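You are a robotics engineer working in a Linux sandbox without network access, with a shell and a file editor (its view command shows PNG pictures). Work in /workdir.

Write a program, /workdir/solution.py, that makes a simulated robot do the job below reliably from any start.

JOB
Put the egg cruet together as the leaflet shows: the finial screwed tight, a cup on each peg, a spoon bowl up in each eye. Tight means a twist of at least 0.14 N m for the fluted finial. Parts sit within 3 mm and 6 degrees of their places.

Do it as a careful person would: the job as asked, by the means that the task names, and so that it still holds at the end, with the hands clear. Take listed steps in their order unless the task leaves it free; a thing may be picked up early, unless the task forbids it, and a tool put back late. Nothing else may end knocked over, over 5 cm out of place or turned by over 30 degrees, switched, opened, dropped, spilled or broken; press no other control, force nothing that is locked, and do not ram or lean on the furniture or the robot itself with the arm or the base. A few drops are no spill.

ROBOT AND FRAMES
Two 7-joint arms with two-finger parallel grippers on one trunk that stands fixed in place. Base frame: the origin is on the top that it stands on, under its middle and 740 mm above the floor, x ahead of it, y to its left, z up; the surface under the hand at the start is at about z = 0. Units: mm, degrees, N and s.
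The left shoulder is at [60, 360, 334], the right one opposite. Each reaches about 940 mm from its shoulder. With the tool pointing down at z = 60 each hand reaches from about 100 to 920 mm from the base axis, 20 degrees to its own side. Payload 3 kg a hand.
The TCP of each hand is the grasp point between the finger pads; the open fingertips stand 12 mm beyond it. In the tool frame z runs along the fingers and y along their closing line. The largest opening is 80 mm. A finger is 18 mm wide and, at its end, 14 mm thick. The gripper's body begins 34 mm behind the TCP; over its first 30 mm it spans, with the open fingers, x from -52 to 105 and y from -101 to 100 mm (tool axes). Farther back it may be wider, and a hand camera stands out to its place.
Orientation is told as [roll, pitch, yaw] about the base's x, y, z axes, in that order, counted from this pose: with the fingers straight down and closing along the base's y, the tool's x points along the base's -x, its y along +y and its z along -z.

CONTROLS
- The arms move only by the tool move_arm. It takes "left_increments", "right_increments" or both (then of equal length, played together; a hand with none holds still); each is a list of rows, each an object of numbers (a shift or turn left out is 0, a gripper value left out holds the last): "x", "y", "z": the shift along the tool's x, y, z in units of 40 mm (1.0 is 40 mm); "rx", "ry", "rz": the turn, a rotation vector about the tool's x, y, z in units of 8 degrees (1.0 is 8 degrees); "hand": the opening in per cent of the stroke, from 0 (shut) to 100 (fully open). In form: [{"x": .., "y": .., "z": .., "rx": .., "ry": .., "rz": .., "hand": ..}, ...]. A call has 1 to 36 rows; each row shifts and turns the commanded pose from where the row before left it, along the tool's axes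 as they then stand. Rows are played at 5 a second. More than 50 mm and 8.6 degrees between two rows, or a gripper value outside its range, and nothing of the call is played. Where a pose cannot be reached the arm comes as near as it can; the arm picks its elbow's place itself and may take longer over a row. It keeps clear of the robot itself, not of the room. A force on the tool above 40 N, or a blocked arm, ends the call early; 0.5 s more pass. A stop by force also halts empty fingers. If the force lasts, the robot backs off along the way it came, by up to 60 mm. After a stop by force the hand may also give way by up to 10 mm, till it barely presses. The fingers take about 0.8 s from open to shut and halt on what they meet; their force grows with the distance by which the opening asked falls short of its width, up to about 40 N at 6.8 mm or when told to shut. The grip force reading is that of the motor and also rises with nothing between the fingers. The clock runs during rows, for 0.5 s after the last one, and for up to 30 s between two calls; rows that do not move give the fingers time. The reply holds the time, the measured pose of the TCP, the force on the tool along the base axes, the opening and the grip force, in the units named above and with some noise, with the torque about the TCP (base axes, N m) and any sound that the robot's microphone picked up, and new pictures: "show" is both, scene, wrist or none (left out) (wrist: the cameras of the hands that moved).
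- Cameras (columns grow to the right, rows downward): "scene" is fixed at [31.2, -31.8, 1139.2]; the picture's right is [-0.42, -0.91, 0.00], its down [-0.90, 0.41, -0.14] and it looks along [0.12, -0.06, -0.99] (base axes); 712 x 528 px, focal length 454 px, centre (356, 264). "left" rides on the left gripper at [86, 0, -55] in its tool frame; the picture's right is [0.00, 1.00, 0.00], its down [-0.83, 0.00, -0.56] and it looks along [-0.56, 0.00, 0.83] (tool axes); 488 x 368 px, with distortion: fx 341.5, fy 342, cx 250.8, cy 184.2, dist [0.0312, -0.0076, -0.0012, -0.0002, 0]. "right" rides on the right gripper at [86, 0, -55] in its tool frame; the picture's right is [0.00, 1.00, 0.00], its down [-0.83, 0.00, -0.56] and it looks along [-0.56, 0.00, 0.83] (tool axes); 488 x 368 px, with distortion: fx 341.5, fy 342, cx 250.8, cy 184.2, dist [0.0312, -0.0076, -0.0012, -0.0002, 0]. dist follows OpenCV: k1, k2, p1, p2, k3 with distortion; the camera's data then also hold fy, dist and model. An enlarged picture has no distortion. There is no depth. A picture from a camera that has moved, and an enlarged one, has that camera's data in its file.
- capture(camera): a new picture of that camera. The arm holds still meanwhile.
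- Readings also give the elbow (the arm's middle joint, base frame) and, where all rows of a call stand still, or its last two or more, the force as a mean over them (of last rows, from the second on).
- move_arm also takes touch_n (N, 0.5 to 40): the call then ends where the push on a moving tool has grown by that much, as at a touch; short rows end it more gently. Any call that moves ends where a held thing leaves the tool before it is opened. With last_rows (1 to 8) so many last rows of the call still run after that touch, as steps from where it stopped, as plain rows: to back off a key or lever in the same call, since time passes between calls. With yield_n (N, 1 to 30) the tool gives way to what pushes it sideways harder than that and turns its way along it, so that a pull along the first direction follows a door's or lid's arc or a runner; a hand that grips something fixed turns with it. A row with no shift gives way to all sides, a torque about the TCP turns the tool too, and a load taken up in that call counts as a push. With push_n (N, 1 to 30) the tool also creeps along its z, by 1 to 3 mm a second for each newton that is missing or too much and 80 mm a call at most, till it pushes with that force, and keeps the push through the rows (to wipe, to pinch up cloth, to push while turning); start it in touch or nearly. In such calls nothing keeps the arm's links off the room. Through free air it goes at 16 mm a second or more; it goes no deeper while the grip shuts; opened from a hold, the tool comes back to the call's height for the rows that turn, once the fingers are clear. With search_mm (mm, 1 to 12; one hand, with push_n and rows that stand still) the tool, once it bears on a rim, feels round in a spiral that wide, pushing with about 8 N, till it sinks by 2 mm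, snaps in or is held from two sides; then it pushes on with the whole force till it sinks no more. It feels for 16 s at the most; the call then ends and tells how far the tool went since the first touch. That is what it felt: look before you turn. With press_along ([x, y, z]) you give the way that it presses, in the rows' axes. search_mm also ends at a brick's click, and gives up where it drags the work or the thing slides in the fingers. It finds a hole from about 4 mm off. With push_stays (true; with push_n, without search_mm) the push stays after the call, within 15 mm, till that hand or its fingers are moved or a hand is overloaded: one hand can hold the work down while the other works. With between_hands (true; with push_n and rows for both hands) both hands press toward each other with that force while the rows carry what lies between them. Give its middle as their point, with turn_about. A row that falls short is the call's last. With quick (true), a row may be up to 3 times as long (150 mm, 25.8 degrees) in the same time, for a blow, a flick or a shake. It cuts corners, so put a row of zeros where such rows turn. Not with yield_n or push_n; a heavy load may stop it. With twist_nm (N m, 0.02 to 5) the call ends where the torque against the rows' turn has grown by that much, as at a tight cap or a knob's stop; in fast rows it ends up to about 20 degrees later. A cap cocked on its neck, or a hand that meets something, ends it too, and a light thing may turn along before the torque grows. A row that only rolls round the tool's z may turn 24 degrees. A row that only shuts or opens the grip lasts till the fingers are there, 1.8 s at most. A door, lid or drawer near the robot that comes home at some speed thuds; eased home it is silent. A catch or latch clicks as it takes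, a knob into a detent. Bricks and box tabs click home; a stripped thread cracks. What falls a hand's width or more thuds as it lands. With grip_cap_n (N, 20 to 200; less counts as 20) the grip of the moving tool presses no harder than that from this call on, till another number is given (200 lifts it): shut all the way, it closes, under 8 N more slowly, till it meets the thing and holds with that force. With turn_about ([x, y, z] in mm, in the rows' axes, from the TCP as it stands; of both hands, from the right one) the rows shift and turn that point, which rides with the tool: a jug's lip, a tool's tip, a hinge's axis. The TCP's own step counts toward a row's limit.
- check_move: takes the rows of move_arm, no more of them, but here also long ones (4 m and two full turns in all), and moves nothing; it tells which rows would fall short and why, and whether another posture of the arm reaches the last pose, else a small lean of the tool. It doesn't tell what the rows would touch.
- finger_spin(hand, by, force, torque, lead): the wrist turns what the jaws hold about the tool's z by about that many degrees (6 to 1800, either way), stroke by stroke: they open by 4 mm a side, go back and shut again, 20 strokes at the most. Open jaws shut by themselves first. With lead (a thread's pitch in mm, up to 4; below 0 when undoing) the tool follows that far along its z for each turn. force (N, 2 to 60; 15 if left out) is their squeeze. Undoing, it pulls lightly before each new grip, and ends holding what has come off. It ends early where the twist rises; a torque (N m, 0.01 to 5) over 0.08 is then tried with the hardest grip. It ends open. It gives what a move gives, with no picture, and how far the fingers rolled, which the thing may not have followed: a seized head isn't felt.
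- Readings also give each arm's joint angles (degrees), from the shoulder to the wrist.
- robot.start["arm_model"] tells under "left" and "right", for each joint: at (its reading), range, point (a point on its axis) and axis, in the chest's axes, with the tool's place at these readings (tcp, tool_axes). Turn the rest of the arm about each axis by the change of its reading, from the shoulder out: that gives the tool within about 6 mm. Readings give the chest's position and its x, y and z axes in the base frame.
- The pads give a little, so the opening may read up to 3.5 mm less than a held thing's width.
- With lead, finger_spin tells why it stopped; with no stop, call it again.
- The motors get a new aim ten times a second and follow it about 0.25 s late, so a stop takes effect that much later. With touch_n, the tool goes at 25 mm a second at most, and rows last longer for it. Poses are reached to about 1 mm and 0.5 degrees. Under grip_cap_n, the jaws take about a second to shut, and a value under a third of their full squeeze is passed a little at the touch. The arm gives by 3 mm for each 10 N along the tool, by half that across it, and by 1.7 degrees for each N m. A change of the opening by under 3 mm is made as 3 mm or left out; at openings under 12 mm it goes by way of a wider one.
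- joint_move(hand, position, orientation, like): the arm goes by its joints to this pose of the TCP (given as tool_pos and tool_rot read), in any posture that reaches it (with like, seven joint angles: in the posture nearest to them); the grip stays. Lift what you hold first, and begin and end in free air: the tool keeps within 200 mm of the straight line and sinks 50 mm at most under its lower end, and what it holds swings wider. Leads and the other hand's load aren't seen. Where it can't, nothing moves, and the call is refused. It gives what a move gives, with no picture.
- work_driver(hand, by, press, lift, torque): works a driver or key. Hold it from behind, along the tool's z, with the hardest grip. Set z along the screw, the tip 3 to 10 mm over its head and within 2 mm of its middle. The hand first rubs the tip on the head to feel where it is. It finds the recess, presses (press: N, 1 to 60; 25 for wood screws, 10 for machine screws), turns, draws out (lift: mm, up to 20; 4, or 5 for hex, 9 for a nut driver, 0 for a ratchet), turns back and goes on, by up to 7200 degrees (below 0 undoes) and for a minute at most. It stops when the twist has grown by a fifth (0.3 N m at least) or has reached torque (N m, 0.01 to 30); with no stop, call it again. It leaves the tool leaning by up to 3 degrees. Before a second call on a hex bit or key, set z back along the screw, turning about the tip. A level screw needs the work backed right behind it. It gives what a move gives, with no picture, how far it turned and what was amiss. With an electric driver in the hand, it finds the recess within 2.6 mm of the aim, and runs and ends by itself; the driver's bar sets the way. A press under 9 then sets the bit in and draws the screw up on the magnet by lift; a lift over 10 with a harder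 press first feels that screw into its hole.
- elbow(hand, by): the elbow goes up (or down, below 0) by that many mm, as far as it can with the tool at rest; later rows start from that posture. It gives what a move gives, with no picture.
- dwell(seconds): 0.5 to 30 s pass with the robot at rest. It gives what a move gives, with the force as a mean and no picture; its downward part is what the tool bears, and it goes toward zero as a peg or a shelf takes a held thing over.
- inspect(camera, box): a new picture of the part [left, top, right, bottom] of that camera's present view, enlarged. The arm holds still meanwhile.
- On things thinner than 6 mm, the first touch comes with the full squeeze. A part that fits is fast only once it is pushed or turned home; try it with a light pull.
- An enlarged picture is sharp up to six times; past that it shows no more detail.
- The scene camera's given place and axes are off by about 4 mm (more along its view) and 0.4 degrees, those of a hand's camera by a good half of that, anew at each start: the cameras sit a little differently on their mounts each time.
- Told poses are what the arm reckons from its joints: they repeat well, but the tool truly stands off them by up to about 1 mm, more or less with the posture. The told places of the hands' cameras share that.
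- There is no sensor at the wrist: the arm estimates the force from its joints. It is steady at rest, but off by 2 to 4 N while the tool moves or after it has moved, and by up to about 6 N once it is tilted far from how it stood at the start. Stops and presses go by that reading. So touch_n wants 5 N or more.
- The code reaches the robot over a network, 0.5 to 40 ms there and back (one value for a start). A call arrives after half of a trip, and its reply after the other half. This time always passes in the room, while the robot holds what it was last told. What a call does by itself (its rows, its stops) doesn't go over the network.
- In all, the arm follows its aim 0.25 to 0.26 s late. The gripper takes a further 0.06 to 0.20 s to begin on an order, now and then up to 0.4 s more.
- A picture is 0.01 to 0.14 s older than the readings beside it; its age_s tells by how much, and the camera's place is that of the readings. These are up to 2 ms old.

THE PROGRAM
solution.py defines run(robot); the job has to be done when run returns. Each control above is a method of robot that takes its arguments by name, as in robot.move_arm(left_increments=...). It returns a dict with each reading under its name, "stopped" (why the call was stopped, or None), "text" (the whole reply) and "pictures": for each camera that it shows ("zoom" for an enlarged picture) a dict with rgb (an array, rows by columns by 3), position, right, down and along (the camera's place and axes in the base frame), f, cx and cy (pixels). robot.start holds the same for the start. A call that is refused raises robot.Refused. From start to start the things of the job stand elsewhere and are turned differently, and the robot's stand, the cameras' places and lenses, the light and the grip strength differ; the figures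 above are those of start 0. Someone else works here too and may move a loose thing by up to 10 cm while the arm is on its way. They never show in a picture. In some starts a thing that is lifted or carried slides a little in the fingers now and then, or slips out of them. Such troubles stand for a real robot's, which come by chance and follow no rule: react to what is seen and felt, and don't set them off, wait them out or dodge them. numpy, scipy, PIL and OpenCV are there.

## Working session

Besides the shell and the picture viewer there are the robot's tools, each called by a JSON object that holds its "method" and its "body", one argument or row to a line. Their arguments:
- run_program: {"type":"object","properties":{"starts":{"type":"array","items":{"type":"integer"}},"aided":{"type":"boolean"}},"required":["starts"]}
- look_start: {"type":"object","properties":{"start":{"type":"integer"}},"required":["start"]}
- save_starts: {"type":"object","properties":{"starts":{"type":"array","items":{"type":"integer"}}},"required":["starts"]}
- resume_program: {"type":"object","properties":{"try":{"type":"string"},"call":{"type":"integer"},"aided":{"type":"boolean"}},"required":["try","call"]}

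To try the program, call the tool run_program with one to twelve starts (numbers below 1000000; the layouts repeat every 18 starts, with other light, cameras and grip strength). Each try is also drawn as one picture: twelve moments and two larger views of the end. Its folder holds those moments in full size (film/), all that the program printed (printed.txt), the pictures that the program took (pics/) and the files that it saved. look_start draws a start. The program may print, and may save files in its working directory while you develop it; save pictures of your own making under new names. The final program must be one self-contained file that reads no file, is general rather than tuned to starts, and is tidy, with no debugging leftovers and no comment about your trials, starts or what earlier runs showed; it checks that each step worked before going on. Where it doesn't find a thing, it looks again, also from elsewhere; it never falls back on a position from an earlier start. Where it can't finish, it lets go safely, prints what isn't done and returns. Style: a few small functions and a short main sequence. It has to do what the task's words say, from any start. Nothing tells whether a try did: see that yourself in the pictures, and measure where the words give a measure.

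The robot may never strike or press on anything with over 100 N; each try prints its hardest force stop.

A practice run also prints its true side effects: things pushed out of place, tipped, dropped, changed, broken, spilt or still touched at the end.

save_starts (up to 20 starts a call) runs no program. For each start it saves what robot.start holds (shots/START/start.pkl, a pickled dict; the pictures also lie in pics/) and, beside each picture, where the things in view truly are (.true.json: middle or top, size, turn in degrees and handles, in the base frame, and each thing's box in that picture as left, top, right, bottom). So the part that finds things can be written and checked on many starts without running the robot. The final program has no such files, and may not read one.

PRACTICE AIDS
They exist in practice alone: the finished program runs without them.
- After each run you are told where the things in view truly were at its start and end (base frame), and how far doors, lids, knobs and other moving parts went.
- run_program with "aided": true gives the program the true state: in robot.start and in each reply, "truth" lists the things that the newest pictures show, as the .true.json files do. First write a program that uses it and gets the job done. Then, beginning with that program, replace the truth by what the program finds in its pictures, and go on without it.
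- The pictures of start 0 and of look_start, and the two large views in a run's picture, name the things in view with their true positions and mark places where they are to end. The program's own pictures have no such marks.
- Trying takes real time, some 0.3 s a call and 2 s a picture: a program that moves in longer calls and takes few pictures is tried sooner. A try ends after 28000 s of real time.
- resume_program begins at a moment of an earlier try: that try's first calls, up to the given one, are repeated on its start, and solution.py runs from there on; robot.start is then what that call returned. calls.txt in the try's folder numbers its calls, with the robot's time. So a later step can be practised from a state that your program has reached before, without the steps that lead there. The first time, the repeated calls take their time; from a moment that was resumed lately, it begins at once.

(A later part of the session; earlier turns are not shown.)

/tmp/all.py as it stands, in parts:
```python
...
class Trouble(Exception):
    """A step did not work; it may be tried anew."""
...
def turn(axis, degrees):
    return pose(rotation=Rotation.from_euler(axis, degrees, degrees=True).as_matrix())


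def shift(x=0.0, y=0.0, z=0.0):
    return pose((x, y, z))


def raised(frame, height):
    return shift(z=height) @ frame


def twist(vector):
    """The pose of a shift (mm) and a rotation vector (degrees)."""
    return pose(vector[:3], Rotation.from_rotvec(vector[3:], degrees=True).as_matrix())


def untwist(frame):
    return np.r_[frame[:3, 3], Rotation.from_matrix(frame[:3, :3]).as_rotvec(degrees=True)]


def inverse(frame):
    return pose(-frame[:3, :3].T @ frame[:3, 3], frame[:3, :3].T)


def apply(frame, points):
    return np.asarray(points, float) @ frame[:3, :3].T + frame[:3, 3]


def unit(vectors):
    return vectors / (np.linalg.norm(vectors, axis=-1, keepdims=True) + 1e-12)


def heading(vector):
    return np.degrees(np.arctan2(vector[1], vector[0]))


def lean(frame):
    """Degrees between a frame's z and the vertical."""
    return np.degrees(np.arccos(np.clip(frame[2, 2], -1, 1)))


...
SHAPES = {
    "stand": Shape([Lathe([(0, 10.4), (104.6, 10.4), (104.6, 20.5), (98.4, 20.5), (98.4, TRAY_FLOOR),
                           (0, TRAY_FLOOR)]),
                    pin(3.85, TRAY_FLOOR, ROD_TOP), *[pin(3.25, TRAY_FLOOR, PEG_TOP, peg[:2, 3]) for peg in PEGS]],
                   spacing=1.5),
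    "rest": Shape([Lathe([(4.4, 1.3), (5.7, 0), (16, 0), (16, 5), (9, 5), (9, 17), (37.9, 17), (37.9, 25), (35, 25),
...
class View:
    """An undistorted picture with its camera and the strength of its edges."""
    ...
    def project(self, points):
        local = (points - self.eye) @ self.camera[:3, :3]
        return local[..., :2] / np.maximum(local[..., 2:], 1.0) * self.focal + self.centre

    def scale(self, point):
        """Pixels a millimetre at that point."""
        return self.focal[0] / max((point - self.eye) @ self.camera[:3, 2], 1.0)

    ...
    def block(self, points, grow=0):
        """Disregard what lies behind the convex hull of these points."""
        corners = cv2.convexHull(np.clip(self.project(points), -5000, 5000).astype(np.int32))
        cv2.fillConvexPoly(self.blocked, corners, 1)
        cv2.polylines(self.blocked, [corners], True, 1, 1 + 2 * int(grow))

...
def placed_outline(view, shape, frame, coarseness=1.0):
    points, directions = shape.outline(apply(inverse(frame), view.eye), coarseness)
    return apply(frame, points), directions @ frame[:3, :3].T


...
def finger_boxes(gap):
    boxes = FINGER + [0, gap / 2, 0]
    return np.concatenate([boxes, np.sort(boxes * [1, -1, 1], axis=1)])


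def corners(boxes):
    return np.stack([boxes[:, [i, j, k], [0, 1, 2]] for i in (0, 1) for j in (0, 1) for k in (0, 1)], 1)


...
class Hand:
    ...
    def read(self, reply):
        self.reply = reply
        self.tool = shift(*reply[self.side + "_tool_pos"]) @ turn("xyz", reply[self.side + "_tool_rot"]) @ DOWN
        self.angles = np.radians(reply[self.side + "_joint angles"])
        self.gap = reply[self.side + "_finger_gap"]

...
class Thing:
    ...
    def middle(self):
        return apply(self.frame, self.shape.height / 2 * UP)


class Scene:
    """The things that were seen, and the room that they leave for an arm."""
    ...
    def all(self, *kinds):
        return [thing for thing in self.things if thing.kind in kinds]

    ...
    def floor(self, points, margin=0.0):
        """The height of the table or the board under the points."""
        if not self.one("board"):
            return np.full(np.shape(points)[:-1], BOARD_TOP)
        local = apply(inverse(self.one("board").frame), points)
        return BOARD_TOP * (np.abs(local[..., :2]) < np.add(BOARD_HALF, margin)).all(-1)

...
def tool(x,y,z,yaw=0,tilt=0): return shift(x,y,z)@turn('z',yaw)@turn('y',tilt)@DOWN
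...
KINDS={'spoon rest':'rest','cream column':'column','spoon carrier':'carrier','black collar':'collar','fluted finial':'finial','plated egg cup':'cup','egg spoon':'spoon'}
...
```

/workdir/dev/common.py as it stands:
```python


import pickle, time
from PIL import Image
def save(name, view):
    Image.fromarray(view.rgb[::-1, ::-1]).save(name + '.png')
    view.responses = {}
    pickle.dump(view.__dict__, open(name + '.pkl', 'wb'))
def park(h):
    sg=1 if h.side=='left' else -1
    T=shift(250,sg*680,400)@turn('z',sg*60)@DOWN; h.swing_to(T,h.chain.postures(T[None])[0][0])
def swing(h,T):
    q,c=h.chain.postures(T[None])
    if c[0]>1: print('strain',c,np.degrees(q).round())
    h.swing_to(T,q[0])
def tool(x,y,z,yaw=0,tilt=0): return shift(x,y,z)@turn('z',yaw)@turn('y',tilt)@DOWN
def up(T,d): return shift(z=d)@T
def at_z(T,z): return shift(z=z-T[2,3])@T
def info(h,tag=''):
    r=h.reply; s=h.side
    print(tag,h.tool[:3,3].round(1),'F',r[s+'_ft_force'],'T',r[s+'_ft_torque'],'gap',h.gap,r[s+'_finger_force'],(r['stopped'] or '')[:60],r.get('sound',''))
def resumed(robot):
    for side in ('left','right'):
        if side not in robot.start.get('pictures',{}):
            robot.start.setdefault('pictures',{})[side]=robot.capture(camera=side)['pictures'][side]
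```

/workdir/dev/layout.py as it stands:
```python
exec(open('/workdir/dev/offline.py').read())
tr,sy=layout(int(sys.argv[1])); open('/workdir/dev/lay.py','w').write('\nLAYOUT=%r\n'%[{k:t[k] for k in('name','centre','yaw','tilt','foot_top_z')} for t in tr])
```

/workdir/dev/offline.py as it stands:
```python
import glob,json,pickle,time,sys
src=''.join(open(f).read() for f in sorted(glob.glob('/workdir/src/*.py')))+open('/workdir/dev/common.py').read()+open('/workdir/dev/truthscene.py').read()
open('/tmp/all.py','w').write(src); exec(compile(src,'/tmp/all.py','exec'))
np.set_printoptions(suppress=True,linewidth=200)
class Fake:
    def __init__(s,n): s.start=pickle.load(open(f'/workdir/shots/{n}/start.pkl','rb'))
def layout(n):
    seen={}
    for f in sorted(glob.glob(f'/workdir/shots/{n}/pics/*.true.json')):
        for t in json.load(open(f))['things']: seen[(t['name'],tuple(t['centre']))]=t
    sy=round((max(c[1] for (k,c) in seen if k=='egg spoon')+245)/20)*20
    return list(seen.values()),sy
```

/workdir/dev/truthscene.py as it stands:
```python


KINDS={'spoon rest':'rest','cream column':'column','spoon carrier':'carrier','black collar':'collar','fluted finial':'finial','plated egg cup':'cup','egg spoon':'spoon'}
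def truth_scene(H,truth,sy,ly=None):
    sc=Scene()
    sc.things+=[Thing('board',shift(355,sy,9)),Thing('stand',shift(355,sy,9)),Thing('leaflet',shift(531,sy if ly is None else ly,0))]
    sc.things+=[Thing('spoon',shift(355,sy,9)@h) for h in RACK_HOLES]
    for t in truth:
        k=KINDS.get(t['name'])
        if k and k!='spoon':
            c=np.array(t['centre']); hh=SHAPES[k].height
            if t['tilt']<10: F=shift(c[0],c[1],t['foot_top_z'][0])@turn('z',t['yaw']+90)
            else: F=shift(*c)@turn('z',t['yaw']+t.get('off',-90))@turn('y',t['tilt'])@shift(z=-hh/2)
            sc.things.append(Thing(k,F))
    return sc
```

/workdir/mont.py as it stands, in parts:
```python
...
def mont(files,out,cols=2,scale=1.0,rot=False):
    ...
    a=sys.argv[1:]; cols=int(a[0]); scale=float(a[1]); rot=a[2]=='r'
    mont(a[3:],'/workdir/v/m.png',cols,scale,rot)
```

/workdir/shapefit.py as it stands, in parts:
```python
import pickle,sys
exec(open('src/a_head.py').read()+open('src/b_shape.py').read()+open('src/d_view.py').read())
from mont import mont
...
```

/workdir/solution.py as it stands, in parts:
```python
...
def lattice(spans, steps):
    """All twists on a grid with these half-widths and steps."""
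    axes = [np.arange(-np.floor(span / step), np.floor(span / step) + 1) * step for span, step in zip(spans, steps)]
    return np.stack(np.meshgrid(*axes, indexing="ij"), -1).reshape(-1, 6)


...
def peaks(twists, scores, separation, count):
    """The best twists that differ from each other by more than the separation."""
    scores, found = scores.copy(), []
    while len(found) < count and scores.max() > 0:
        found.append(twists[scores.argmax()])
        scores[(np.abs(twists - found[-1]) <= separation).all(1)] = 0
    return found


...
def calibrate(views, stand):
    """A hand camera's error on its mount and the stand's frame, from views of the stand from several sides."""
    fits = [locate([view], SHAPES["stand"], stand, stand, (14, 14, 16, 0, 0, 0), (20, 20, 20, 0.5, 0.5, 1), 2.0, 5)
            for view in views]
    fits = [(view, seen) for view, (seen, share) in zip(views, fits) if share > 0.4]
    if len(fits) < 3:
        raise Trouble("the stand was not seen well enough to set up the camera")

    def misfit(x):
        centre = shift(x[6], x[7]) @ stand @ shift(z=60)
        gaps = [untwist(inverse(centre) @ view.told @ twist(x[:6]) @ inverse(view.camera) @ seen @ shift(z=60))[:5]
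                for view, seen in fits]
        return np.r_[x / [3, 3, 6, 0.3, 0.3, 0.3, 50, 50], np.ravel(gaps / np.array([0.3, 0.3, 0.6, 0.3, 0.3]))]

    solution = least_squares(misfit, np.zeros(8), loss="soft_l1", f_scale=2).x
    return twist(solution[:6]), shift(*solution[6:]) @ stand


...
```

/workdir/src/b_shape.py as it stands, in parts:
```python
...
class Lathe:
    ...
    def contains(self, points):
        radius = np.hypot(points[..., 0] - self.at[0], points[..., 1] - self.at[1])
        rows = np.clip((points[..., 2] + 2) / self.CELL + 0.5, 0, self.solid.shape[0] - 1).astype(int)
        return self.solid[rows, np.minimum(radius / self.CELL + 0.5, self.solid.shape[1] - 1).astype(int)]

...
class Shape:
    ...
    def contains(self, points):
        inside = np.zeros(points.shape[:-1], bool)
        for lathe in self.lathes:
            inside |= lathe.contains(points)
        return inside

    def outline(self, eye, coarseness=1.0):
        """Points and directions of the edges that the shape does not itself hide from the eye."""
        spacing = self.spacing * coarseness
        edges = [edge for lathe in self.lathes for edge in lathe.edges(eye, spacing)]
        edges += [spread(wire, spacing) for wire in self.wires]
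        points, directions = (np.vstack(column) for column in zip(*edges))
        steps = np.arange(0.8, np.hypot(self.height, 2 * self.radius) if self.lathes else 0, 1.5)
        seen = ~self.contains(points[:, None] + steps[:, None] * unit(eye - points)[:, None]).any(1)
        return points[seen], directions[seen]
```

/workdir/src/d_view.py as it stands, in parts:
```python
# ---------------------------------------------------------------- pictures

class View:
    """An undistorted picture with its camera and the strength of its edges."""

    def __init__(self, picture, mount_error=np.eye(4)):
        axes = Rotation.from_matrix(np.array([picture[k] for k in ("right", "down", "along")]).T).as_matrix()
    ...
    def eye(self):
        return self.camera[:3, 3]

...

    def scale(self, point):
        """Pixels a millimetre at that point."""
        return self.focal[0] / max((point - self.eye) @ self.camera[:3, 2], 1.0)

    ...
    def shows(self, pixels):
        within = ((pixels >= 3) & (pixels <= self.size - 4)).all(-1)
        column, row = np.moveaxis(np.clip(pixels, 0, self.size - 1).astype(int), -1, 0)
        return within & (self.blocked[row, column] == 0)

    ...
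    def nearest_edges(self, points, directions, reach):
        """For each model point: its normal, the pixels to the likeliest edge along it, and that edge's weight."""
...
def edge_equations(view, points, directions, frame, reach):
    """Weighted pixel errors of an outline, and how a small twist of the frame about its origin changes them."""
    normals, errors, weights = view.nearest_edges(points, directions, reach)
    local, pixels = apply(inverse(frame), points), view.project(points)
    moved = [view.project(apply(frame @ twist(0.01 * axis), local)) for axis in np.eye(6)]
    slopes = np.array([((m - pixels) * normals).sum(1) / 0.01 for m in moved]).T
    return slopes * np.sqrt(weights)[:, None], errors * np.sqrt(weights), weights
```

```bash
cd /workdir
cat > /tmp/t2.py <<'E'
exec(open('/workdir/dev/offline.py').read())
sys.path.insert(0,'/workdir'); from mont import mont
ims=[]
for f in sorted(glob.glob('/workdir/runs/02[12]_start*/survey.pkl')):
    d=pickle.load(open(f,'rb'))
    for tag,p,T,q,g in d['shots']:
        if tag[0]=='zoom':
            t=[t for t in d['truth'] if (t['name'],tuple(t['centre']))==tag[1]][0]
            k=KINDS[t['name']]
            if k in('finial','collar') or (k=='cup' and (t['tilt']>10 or t['centre'][2]<30)) or (k in('column','rest','carrier') and len(ims)%3==0):
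                im=np.ascontiguousarray(p['rgb'][::-1,::-1,::-1][:,60:-60]); im=cv2.resize(im,(224,224),interpolation=cv2.INTER_AREA)
                cv2.putText(im,'%s %s %d'%(f[23:25],k,t['tilt']),(3,12),0,0.42,(0,255,255),1); ims.append(im)
print(len(ims),p['rgb'].shape); mont(ims[:35],'/workdir/v/m.png',7)
E
python3 /tmp/t2.py
```

```text
28 (368, 488, 3)
```

View /workdir/v/m.png

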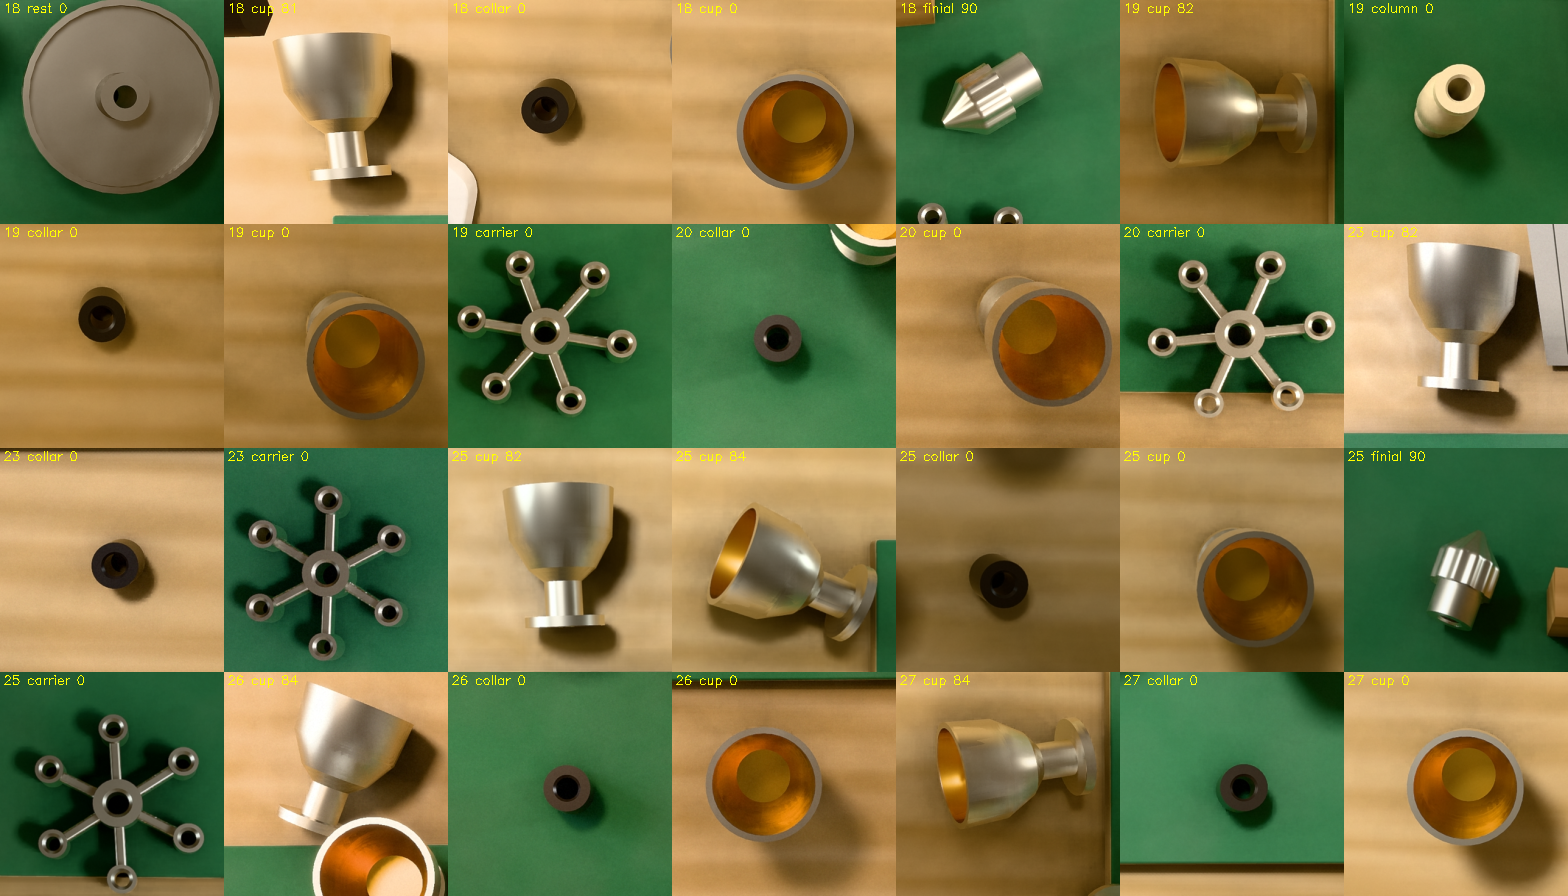

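```bash
cd /workdir && cat > dev/data.py <<'E'
exec(open('/workdir/dev/offline.py').read())
sys.path.insert(0,'/workdir'); from mont import mont
def surveys(which=None):
    for f in sorted(glob.glob('/workdir/runs/02[12]_start*/survey.pkl')):
        n=int(f.split('start')[1].split('/')[0])
        if which is None or n in which: yield n,pickle.load(open(f,'rb'))
def mkview(d,shot):
    tag,p,T,q,g=shot; v=View(p,d['err']); v.tool=v.told@inverse(d['mount'])
    for box in corners(finger_boxes(g)): v.block(apply(v.tool,box),0.7*v.scale(v.tool[:3,3]))
    return v
def draw(im,v,shape,frame,col=(0,255,255)):
    pts,_=placed_outline(v,shape,frame)
    for x,y in v.project(pts).round().astype(int):
        if 0<=x<im.shape[1] and 0<=y<im.shape[0]: im[y,x]=col
    return im
def bgr(v): return np.ascontiguousarray(v.rgb[...,::-1])
E
cat > /tmp/t3.py <<'E'
exec(open('/workdir/dev/data.py').read())
ims=[]
for n,d in surveys((18,20,25,26)):
    sv=[s for s in d['shots'] if s[0]=='survey']
    for s in (sv[0],sv[3]):
        v=mkview(d,s); e=np.sqrt(v.tensor[...,0]+v.tensor[...,2])
        im=bgr(v)//2; im[e>0.035]=(255,0,0); im[e>0.06]=(0,255,0); im[e>0.1]=(255,255,255); im[v.blocked>0]//=2
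        cv2.putText(im,'%d %.4f'%(n,v.noise),(3,12),0,0.42,(0,255,255),1); ims.append(im)
mont(ims,'/workdir/v/m.png',4,0.8)
E
python3 /tmp/t3.py
```

```text
(no output)
```

View /workdir/v/m.png

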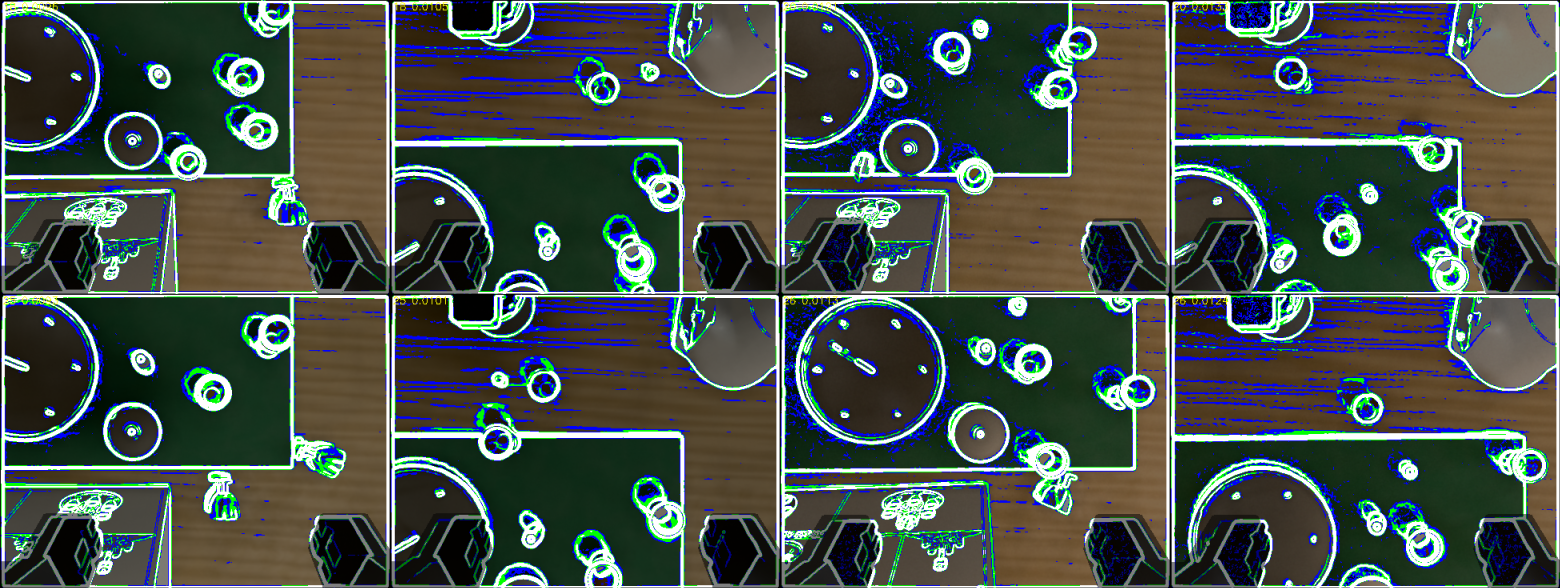

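```bash
cd /workdir && python3 - <<'E'
import re
def sub(path,a,b):
    s=open(path).read(); assert s.count(a)==1,(path,a,s.count(a)); open(path,'w').write(s.replace(a,b))
sub('src/b_shape.py','''        """Points and directions of the edges that the shape does not itself hide from the eye."""''','''        """Points and directions of the edges that the shape does not hide from the eye, evenly spaced as seen."""''')
sub('src/b_shape.py','''        steps = np.arange(0.8, np.hypot(self.height, 2 * self.radius) if self.lathes else 0, 1.5)
        seen = ~self.contains(points[:, None] + steps[:, None] * unit(eye - points)[:, None]).any(1)
        return points[seen], directions[seen]
''','''        rays = unit(eye - points)
        seen = np.diff(np.floor(np.cumsum(np.sqrt(np.abs(1 - (rays * directions).sum(1) ** 2)))), prepend=0) > 0
        steps = np.arange(0.8, np.hypot(self.height, 2 * self.radius) if self.lathes else 0, 1.5)
        seen[seen] = ~self.contains(points[seen, None] + steps[:, None] * rays[seen, None]).any(1)
        return points[seen], directions[seen]
''')
sub('src/d_view.py','''        within = ((pixels >= 3) & (pixels <= self.size - 4)).all(-1)''','''        within = ((pixels >= 6) & (pixels <= self.size - 7)).all(-1)''')
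sub('src/d_view.py','''    def scale(self, point):''','''    def ground(self, pixel, height):
        """Where a pixel's ray meets that height."""
        ray = self.camera[:3, :3] @ [*(pixel - self.centre) / self.focal, 1]
        return self.eye + ray * (height - self.eye[2]) / min(ray[2], -1e-3)

    def scale(self, point):''')
E
cat > src/e_fit.py <<'E'


def lattice(spans, steps):
    """All twists on a grid with these half-widths and steps."""
    axes = [np.arange(-np.floor(span / step), np.floor(span / step) + 1) * step for span, step in zip(spans, steps)]
    return np.stack(np.meshgrid(*axes, indexing="ij"), -1).reshape(-1, 6)


def placed_outline(view, shape, frame, coarseness=1.0):
    points, directions = shape.outline(apply(inverse(frame), view.eye), coarseness)
    return apply(frame, points), directions @ frame[:3, :3].T


def rough_scores(view, shape, frame, pivot, twists, tolerance):
    """The evidence for the outline after each twist about the pivot, give or take the tolerance (mm)."""
    points, directions = placed_outline(view, shape, frame, 2)
    length, keep = 2 * shape.spacing * len(points), slice(None, None, 1 + len(points) // 250)
    points, directions = apply(inverse(pivot), points[keep]), directions[keep] @ pivot[:3, :3]
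    response = view.response(tolerance * view.scale(apply(frame, shape.hull.mean(0))))
    turns, index = np.unique(twists[:, 3:], axis=0, return_inverse=True)
    scores = np.zeros(len(twists))
    for number, rotation in enumerate(turns):
        turned, chosen = pivot @ twist(np.r_[0, 0, 0, rotation]), np.flatnonzero(index == number)
        moved = apply(turned, points)
        normals = view.normals(moved, directions @ turned[:3, :3].T)
        bins = np.round(np.arctan2(normals[:, 1], normals[:, 0]) / np.pi * len(response)).astype(int) % len(response)
        for part in np.array_split(chosen, 1 + len(chosen) // 1000):
            pixels = view.project(moved + (twists[part, :3] @ pivot[:3, :3].T)[:, None])
            pixels = np.clip(pixels + 0.5, 0, view.size - 1).astype(int)
            scores[part] = response[bins, pixels[..., 1], pixels[..., 0]].mean(1)
    return (scores - CHANCE) * length


class Fit:
    """A frame, the share of its outline that is in view, the share of that met by edges, and the evidence in mm."""

    def __init__(self, views, shape, frame, tolerance=0.3):
        met, shown, count = 0.0, 0.0, 1e-6
        for view in views:
            points, directions = placed_outline(view, shape, frame)
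            met += view.nearest_edges(points, directions, max(1.0, tolerance * view.scale(points.mean(0))))[2].sum()
            shown, count = shown + view.shows(view.project(points)).sum(), count + len(points)
        self.frame, self.shown, self.share = frame, shown / count, met / max(shown, 1)
        self.evidence = (met - CHANCE * shown) * shape.spacing


def refine(views, shape, frame, pivot, slack, start=np.zeros(6), reach=1.0):
    """Fit a twist about the pivot to the edges, held back by its slack (mm, degrees)."""
    current = np.array(start, float)
    relative, stiffness = inverse(pivot) @ frame, 1 / np.square(np.maximum(slack, 1e-3))
    for round_, shrink in enumerate((1, 1, 0.7, 0.5, 0.35, 0.25, 0.15, 0.15)):
        moved = pivot @ twist(current)
        if round_ in (0, 3):
            outlines = [shape.outline(apply(inverse(moved @ relative), view.eye)) for view in views]
        normal, right = np.diag(stiffness), -stiffness * current
        for view, (points, directions) in zip(views, outlines):
            points, directions = apply(moved @ relative, points), directions @ (moved @ relative)[:3, :3].T
            scale = view.scale(points.mean(0))
            slopes, errors = edge_equations(view, points, directions, moved, max(1.0, reach * shrink * scale))
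            trusted = 0.2 / (0.5 + 0.15 * scale) ** 2
            normal, right = normal + trusted * slopes.T @ slopes, right + trusted * slopes.T @ errors
        current = untwist(twist(current) @ twist(np.linalg.solve(normal, right)))
    return Fit(views, shape, pivot @ twist(current) @ relative)


def peaks(twists, scores, separation, count):
    """The best twists that differ from each other by more than the separation."""
    scores, found = scores.copy(), []
    while len(found) < count and scores.max() > -np.inf:
        found.append(twists[scores.argmax()])
        scores[(np.abs(twists - found[-1]) <= separation).all(1)] = -np.inf
    return found


def locate(views, shape, frame, pivot, spans, slack, step=0.8, tries=3):
    """The best fit after a search within the spans (mm, degrees) about the pivot."""
    arm = np.linalg.norm(apply(inverse(pivot) @ frame, shape.hull), axis=1).max()
    steps = np.r_[[step] * 3, [np.degrees(1.5 * step / arm)] * 3]
    twists = lattice(spans, steps)
    scores = sum(rough_scores(view, shape, frame, pivot, twists, 0.7 * step) for view in views)
    starts = peaks(twists, scores, 2.5 * steps, tries)
    return max((refine(views, shape, frame, pivot, slack, start, step) for start in starts), key=lambda f: f.evidence)


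def calibrate(views, stand):
    """A hand camera's error on its mount and the stand's frame, from views of the stand from several sides."""
    fits = [locate([view], SHAPES["stand"], stand, stand, (14, 14, 16, 0, 0, 0), (20, 20, 20, 0.5, 0.5, 1), 2.0, 5)
            for view in views]
    fits = [(view, fit.frame) for view, fit in zip(views, fits) if fit.share > 0.4]
    if len(fits) < 3:
        raise Trouble("the stand was not seen well enough to set up the camera")

    def misfit(x):
        centre = shift(x[6], x[7]) @ stand @ shift(z=60)
        gaps = [untwist(inverse(centre) @ view.told @ twist(x[:6]) @ inverse(view.camera) @ seen @ shift(z=60))[:5]
                for view, seen in fits]
        return np.r_[x / [3, 3, 6, 0.3, 0.3, 0.3, 50, 50], np.ravel(gaps / np.array([0.3, 0.3, 0.6, 0.3, 0.3]))]

    solution = least_squares(misfit, np.zeros(8), loss="soft_l1", f_scale=2).x
    return twist(solution[:6]), shift(*solution[6:]) @ stand

E
python3 - <<'E'
def sub(path,a,b):
    s=open(path).read(); assert s.count(a)==1,(path,a,s.count(a)); open(path,'w').write(s.replace(a,b))
sub('/workdir/src/d_view.py','errors * np.sqrt(weights), weights','errors * np.sqrt(weights)')
sub('/workdir/src/d_view.py','= 0.3\n','= CHANCE\n')
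sub('/workdir/src/d_view.py','pictures\n\nclass View','pictures\n\nCHANCE = 0.35\n\n\nclass View')
E
cat > src/i_find.py <<'E'


# ---------------------------------------------------------------- finding things

COUNTS = {"rest": 1, "column": 1, "carrier": 1, "collar": 1, "finial": 1, "cup": 6, "spoon": 6}
RESTING = {"rest": (0,), "column": (0, 90), "carrier": (0,), "collar": (0, 90), "finial": (0, 90), "cup": (0, 83, 180)}


def resting(kind, tilt):
    """The frame of a part that rests on z = 0 with that tilt and its middle over the origin."""
    frame = turn("y", tilt) @ shift(z=-SHAPES[kind].height / 2)
    return raised(frame, -apply(frame, SHAPES[kind].hull)[:, 2].min())


def refit(views, scene, thing, span, step=0.8):
    """Fit a loose part anew within the span (mm) of where it was thought to be."""
    lying = 30 < lean(thing.frame) < 150
    pivot = shift(*thing.middle) @ turn("z", heading(thing.frame[:, 2]) * lying)
    swing = 8 if lying or thing.kind == "carrier" else 0
    slack = (30, 30, 3, 0, 4, 20) if lying else (30, 30, 0.5, 0.2, 0.2, 3 * swing)
    return locate(views, thing.shape, thing.frame, pivot, (span, span, 0, 0, 0, swing), slack, step, 2)


def right_tone(view, thing):
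    """Whether the black collar looks dark, and the cream column light."""
    pixels = view.project(apply(thing.frame, thing.shape.skin))
    columns, rows = np.clip(pixels, 0, view.size - 1).astype(int).T
    thing.tone = tone = np.median(view.rgb[rows, columns].max(1)) / np.median(view.rgb.max(2))
    return {"collar": tone < 0.8, "column": tone > 0.8}.get(thing.kind, True)


def identify(view, scene, point, span=30):
    """The part, in any way that it can rest, that best explains the edges near the point, and its fit."""
    twists, guesses = lattice((span, span, 0, 0, 0, 0), [2] * 6), []
    pivot = shift(*point[:2], scene.floor(point))
    for kind, tilts in RESTING.items():
        for tilt in tilts:
            yaws = range(0, 360, 12) if tilt % 180 else range(0, 60, 6) if kind == "carrier" else (0,)
            frames = [pivot @ turn("z", yaw) @ resting(kind, tilt) for yaw in yaws]
            scores = np.array([rough_scores(view, SHAPES[kind], frame, pivot, twists, 1.5) for frame in frames])
            which, where = np.unravel_index(scores.argmax(), scores.shape)
            guesses.append((scores.max(), Thing(kind, twist(twists[where]) @ frames[which])))
    found = []
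    for _, thing in sorted(guesses, key=lambda guess: -guess[0])[:NG]:
        rise = scene.floor(thing.middle) - pivot[2, 3]
        thing.frame = shift(*view.ground(view.project(thing.middle), thing.middle[2] + rise) - thing.middle) @ thing.frame
        fit = refit([view], scene, thing, 2.5)
        thing.frame = fit.frame
        right_tone(view, thing)
        found.append((thing, fit, _))
    return found
NG=20
E
cat > /tmp/t4.py <<'E'
exec(open('/workdir/dev/data.py').read())
rng=np.random.default_rng(0)
for n,d in surveys(eval(sys.argv[1])):
    sc=Scene(); sc.things.append(Thing('board',d['stand']))
    for s in d['shots']:
        if s[0][0]!='zoom': continue
        t=[t for t in d['truth'] if (t['name'],tuple(t['centre']))==s[0][1]][0]; c=np.array(t['centre'])
        v=mkview(d,s); t0=time.time(); F=identify(v,sc,c+rng.uniform(-15,15,3)); rank=sorted(F,key=lambda f:-f[1].evidence)
        b=rank[0]
        print(n,'%-7s %2d'%(KINDS[t['name']],t['tilt']),'err',(b[0].middle-c).round(1),'rank',F.index(b),' | '.join('%s %d e%.0f s%.2f t%.1f'%(a.kind[:4],lean(a.frame),f.evidence,f.share,a.tone) for a,f,r in rank[:3]),'%.1fs'%(time.time()-t0))
E
python3 /tmp/t4.py '(18,25)' > /tmp/o1.txt & python3 /tmp/t4.py '(20,26)' > /tmp/o2.txt; wait; cat /tmp/o1.txt /tmp/o2.txt
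```

```text
18 rest     0 err [-0.2  1.5  1.9] rank 0 rest 0 e140 s0.52 t1.2 | coll 0 e10 s0.41 t1.2 | coll 88 e8 s0.41 t1.1 2.0s
18 column   0 err [0.8 0.5 0.3] rank 0 colu 0 e52 s0.60 t2.4 | fini 0 e4 s0.40 t2.3 | coll 86 e-2 s0.33 t1.9 1.9s
18 cup      0 err [-0.6 -0.6 -0.4] rank 0 cup 0 e196 s0.87 t1.3 | fini 0 e6 s0.45 t1.8 | coll 92 e-8 s0.28 t1.5 1.8s
18 cup     81 err [-1.5 -0.6 -2.3] rank 0 cup 80 e173 s0.80 t0.7 | coll 99 e22 s0.54 t0.9 | fini 0 e0 s0.35 t0.5 1.9s
18 cup      0 err [-0.8  0.5 -0.4] rank 0 cup 0 e201 s0.97 t1.2 | cup 179 e54 s0.50 t1.0 | coll 88 e8 s0.42 t1.0 1.8s
18 cup      0 err [ 0.1 -0.6 -0.5] rank 0 cup 0 e178 s0.79 t1.1 | fini 0 e17 s0.57 t1.2 | coll 89 e-12 s0.25 t0.9 1.8s
18 collar   0 err [ 0.  -1.2  0. ] rank 0 coll 0 e90 s0.88 t0.2 | fini 0 e6 s0.43 t0.4 | coll 91 e-2 s0.34 t0.2 2.0s
18 cup      0 err [-1.6 -0.8 -0.6] rank 0 cup 0 e182 s0.80 t1.2 | fini 0 e8 s0.45 t1.5 | coll 97 e-5 s0.31 t0.9 1.8s
18 cup      0 err [ 0.6 -0.7 -0.6] rank 0 cup 0 e173 s0.81 t0.6 | fini 0 e1 s0.37 t0.5 | coll 93 e-1 s0.34 t0.5 1.7s
18 carrier  0 err [ 0.3 -0.8 -0.3] rank 0 carr 0 e487 s0.84 t1.0 | coll 0 e52 s0.65 t1.2 | colu 0 e13 s0.41 t1.1 1.9s
18 finial  90 err [ 1.3 -1.8 -0.2] rank 1 fini 90 e66 s0.82 t1.3 | coll 90 e-1 s0.34 t0.6 | fini 0 e-5 s0.29 t0.7 1.8s
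25 rest     0 err [-1.5  1.5  2. ] rank 0 rest 0 e126 s0.50 t1.1 | coll 0 e8 s0.40 t1.0 | coll 91 e5 s0.39 t0.8 1.8s
25 column   0 err [-0.4  1.3  0.3] rank 0 colu 0 e42 s0.54 t2.5 | coll 89 e-1 s0.34 t1.0 | fini 0 e-2 s0.33 t2.4 1.7s
25 cup     82 err [-1.5  0.1 -1.5] rank 0 cup 81 e157 s0.79 t0.7 | coll 93 e38 s0.66 t0.8 | fini 88 e8 s0.39 t0.9 1.9s
25 cup      0 err [-0.6  0.1 -0.2] rank 0 cup 0 e186 s0.89 t1.2 | coll 92 e6 s0.40 t1.4 | fini 0 e-1 s0.33 t1.2 1.7s
25 cup     84 err [-1.9 -0.  -3.8] rank 0 cup 84 e171 s0.73 t0.7 | coll 87 e17 s0.50 t0.7 | fini 0 e-4 s0.30 t0.7 1.8s
25 collar   0 err [-0.6  1.3 -0. ] rank 0 coll 0 e82 s0.83 t0.2 | fini 0 e1 s0.36 t0.5 | coll 85 e-7 s0.30 t0.2 1.9s
25 cup      0 err [-0.7  1.1 -0.7] rank 0 cup 0 e170 s0.78 t0.5 | fini 0 e4 s0.42 t0.5 | coll 91 e-8 s0.28 t0.5 1.7s
25 cup      0 err [-1.7  1.5 -0.5] rank 0 cup 0 e185 s0.80 t1.0 | fini 0 e2 s0.38 t1.0 | coll 89 e-7 s0.28 t0.7 1.9s
25 cup      0 err [-2.5 -0.7 -0.5] rank 0 cup 0 e189 s0.81 t1.2 | fini 0 e-1 s0.34 t2.1 | coll 91 e-9 s0.28 t1.1 1.7s
25 finial  90 err [-1.7 -0.8 -2. ] rank 0 fini 89 e70 s0.70 t1.0 | coll 90 e9 s0.43 t1.7 | fini 0 e-4 s0.29 t0.3 1.7s
25 carrier  0 err [-0.9 -0.1 -0.3] rank 0 carr 0 e429 s0.78 t1.0 | coll 0 e49 s0.64 t1.2 | colu 0 e24 s0.48 t1.1 1.8s
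20 rest     0 err [-1.   0.8  1.6] rank 0 rest 0 e46 s0.40 t1.1 | cup 84 e33 s0.43 t1.0 | coll 0 e-2 s0.34 t1.1 2.0s
20 column   0 err [0.1 1.2 0.3] rank 0 colu 0 e17 s0.42 t2.8 | coll 82 e2 s0.37 t0.5 | fini 0 e-5 s0.29 t2.7 1.8s
20 cup      0 err [ 0.4  0.3 -0.5] rank 0 cup 0 e170 s0.76 t1.3 | fini 0 e0 s0.35 t1.4 | coll 92 e-11 s0.27 t1.4 1.8s
20 cup      0 err [ 0.2 -0.9 -0.8] rank 0 cup 0 e182 s0.79 t1.2 | fini 0 e4 s0.40 t1.3 | coll 88 e3 s0.37 t1.5 1.8s
20 cup      0 err [-1.2 -0.1 -0.4] rank 0 cup 0 e187 s0.92 t1.2 | coll 89 e3 s0.38 t0.9 | fini 89 e0 s0.35 t1.0 1.7s
20 cup      0 err [ 0.6 -1.  -1.1] rank 0 cup 0 e180 s0.78 t0.8 | fini 0 e-6 s0.28 t0.7 | coll 88 e-13 s0.25 t0.4 1.8s
20 collar   0 err [-1.6 -0.7  0.2] rank 1 coll 0 e75 s0.79 t0.6 | colu 0 e23 s0.47 t0.6 | coll 88 e9 s0.43 t0.4 1.9s
20 cup      0 err [-0.  -0.1 -0.8] rank 0 cup 0 e159 s0.74 t0.7 | fini 0 e-4 s0.30 t0.7 | coll 92 e-7 s0.29 t0.7 1.9s
20 cup      0 err [-0.8 -1.4 -0.3] rank 0 cup 0 e187 s0.84 t1.1 | fini 0 e2 s0.39 t1.1 | coll 91 e2 s0.37 t1.2 1.7s
20 carrier  0 err [-0.5 -1.1 -0.2] rank 0 carr 0 e405 s0.75 t1.4 | coll 0 e42 s0.59 t1.5 | coll 88 e25 s0.56 t0.6 1.9s
26 rest     0 err [-0.9 -0.7  2.5] rank 0 rest 0 e116 s0.49 t1.8 | colu 0 e11 s0.40 t1.9 | coll 89 e-3 s0.33 t1.4 1.8s
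26 column   0 err [ 0.4 -1.1  0.3] rank 0 colu 0 e54 s0.60 t2.2 | fini 0 e2 s0.37 t1.9 | coll 85 e-6 s0.30 t0.6 1.8s
26 cup      0 err [-0.2 -1.5 -0.5] rank 0 cup 0 e177 s0.78 t1.2 | fini 0 e3 s0.38 t1.3 | coll 91 e-2 s0.33 t1.5 1.7s
26 cup      0 err [-1.5 -1.1 -0.5] rank 0 cup 0 e169 s0.78 t1.6 | fini 0 e11 s0.52 t1.8 | coll 96 e-1 s0.34 t1.1 1.7s
26 cup     84 err [-1.6 -0.9 -2.2] rank 0 cup 83 e156 s0.72 t0.8 | coll 87 e27 s0.56 t0.7 | fini 0 e1 s0.36 t0.3 1.8s
26 cup      0 err [ 0.7  0.3 -0.4] rank 0 cup 0 e168 s0.78 t1.4 | coll 88 e13 s0.47 t1.4 | fini 0 e2 s0.38 t1.5 1.7s
26 cup      0 err [-0.3  0.8 -0.3] rank 0 cup 0 e194 s0.89 t1.3 | coll 86 e8 s0.42 t1.2 | fini 0 e-1 s0.34 t1.2 1.7s
26 collar   0 err [-1.8 -0.8  0.1] rank 1 coll 0 e73 s0.78 t0.6 | colu 0 e17 s0.44 t0.6 | coll 91 e3 s0.38 t0.4 1.9s
26 cup      0 err [-0.6 -0.1 -0.7] rank 0 cup 0 e176 s0.89 t0.7 | cup 179 e11 s0.38 t0.7 | fini 0 e-1 s0.34 t0.7 1.7s
26 carrier  0 err [ 0.2  1.  -0.2] rank 0 carr 0 e408 s0.76 t1.1 | coll 0 e36 s0.56 t1.4 | cup 84 e18 s0.39 t0.8 1.9s
```

```bash
cd /workdir && cat > /tmp/t5.py <<'E'
exec(open('/workdir/dev/data.py').read())
ims=[]
for n,d in surveys((20,26)):
    sc=Scene(); sc.things.append(Thing('board',d['stand']))
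    for s in d['shots']:
        if s[0][0]!='zoom': continue
        t=[t for t in d['truth'] if (t['name'],tuple(t['centre']))==s[0][1]][0]; c=np.array(t['centre']); k=KINDS[t['name']]
        if k in('rest','column') or (t['tilt']>10):
            v=mkview(d,s); b=max(identify(v,sc,c),key=lambda f:f[1].evidence)[0]
            p=v.project(c).astype(int); r=int(v.scale(c)*(42 if k!='column' else 20)); z=480/(2*r)
            im=cv2.warpAffine(bgr(v),np.array([[z,0,-(p[0]-r)*z],[0,z,-(p[1]-r)*z]]),(480,480),flags=cv2.INTER_CUBIC)
            pts,dd=placed_outline(v,b.shape,b.frame); w=v.nearest_edges(pts,dd,1.0)[2]
            for (x,y),ww in zip((v.project(pts)-(p-r))*z,w): cv2.circle(im,(int(x+.5),int(y+.5)),1,(0,255,255) if ww>.5 else (0,0,255),-1)
            ims.append(im)
mont(ims,'/workdir/v/m.png',3)
E
python3 /tmp/t5.py
```

```text
(no output)
```

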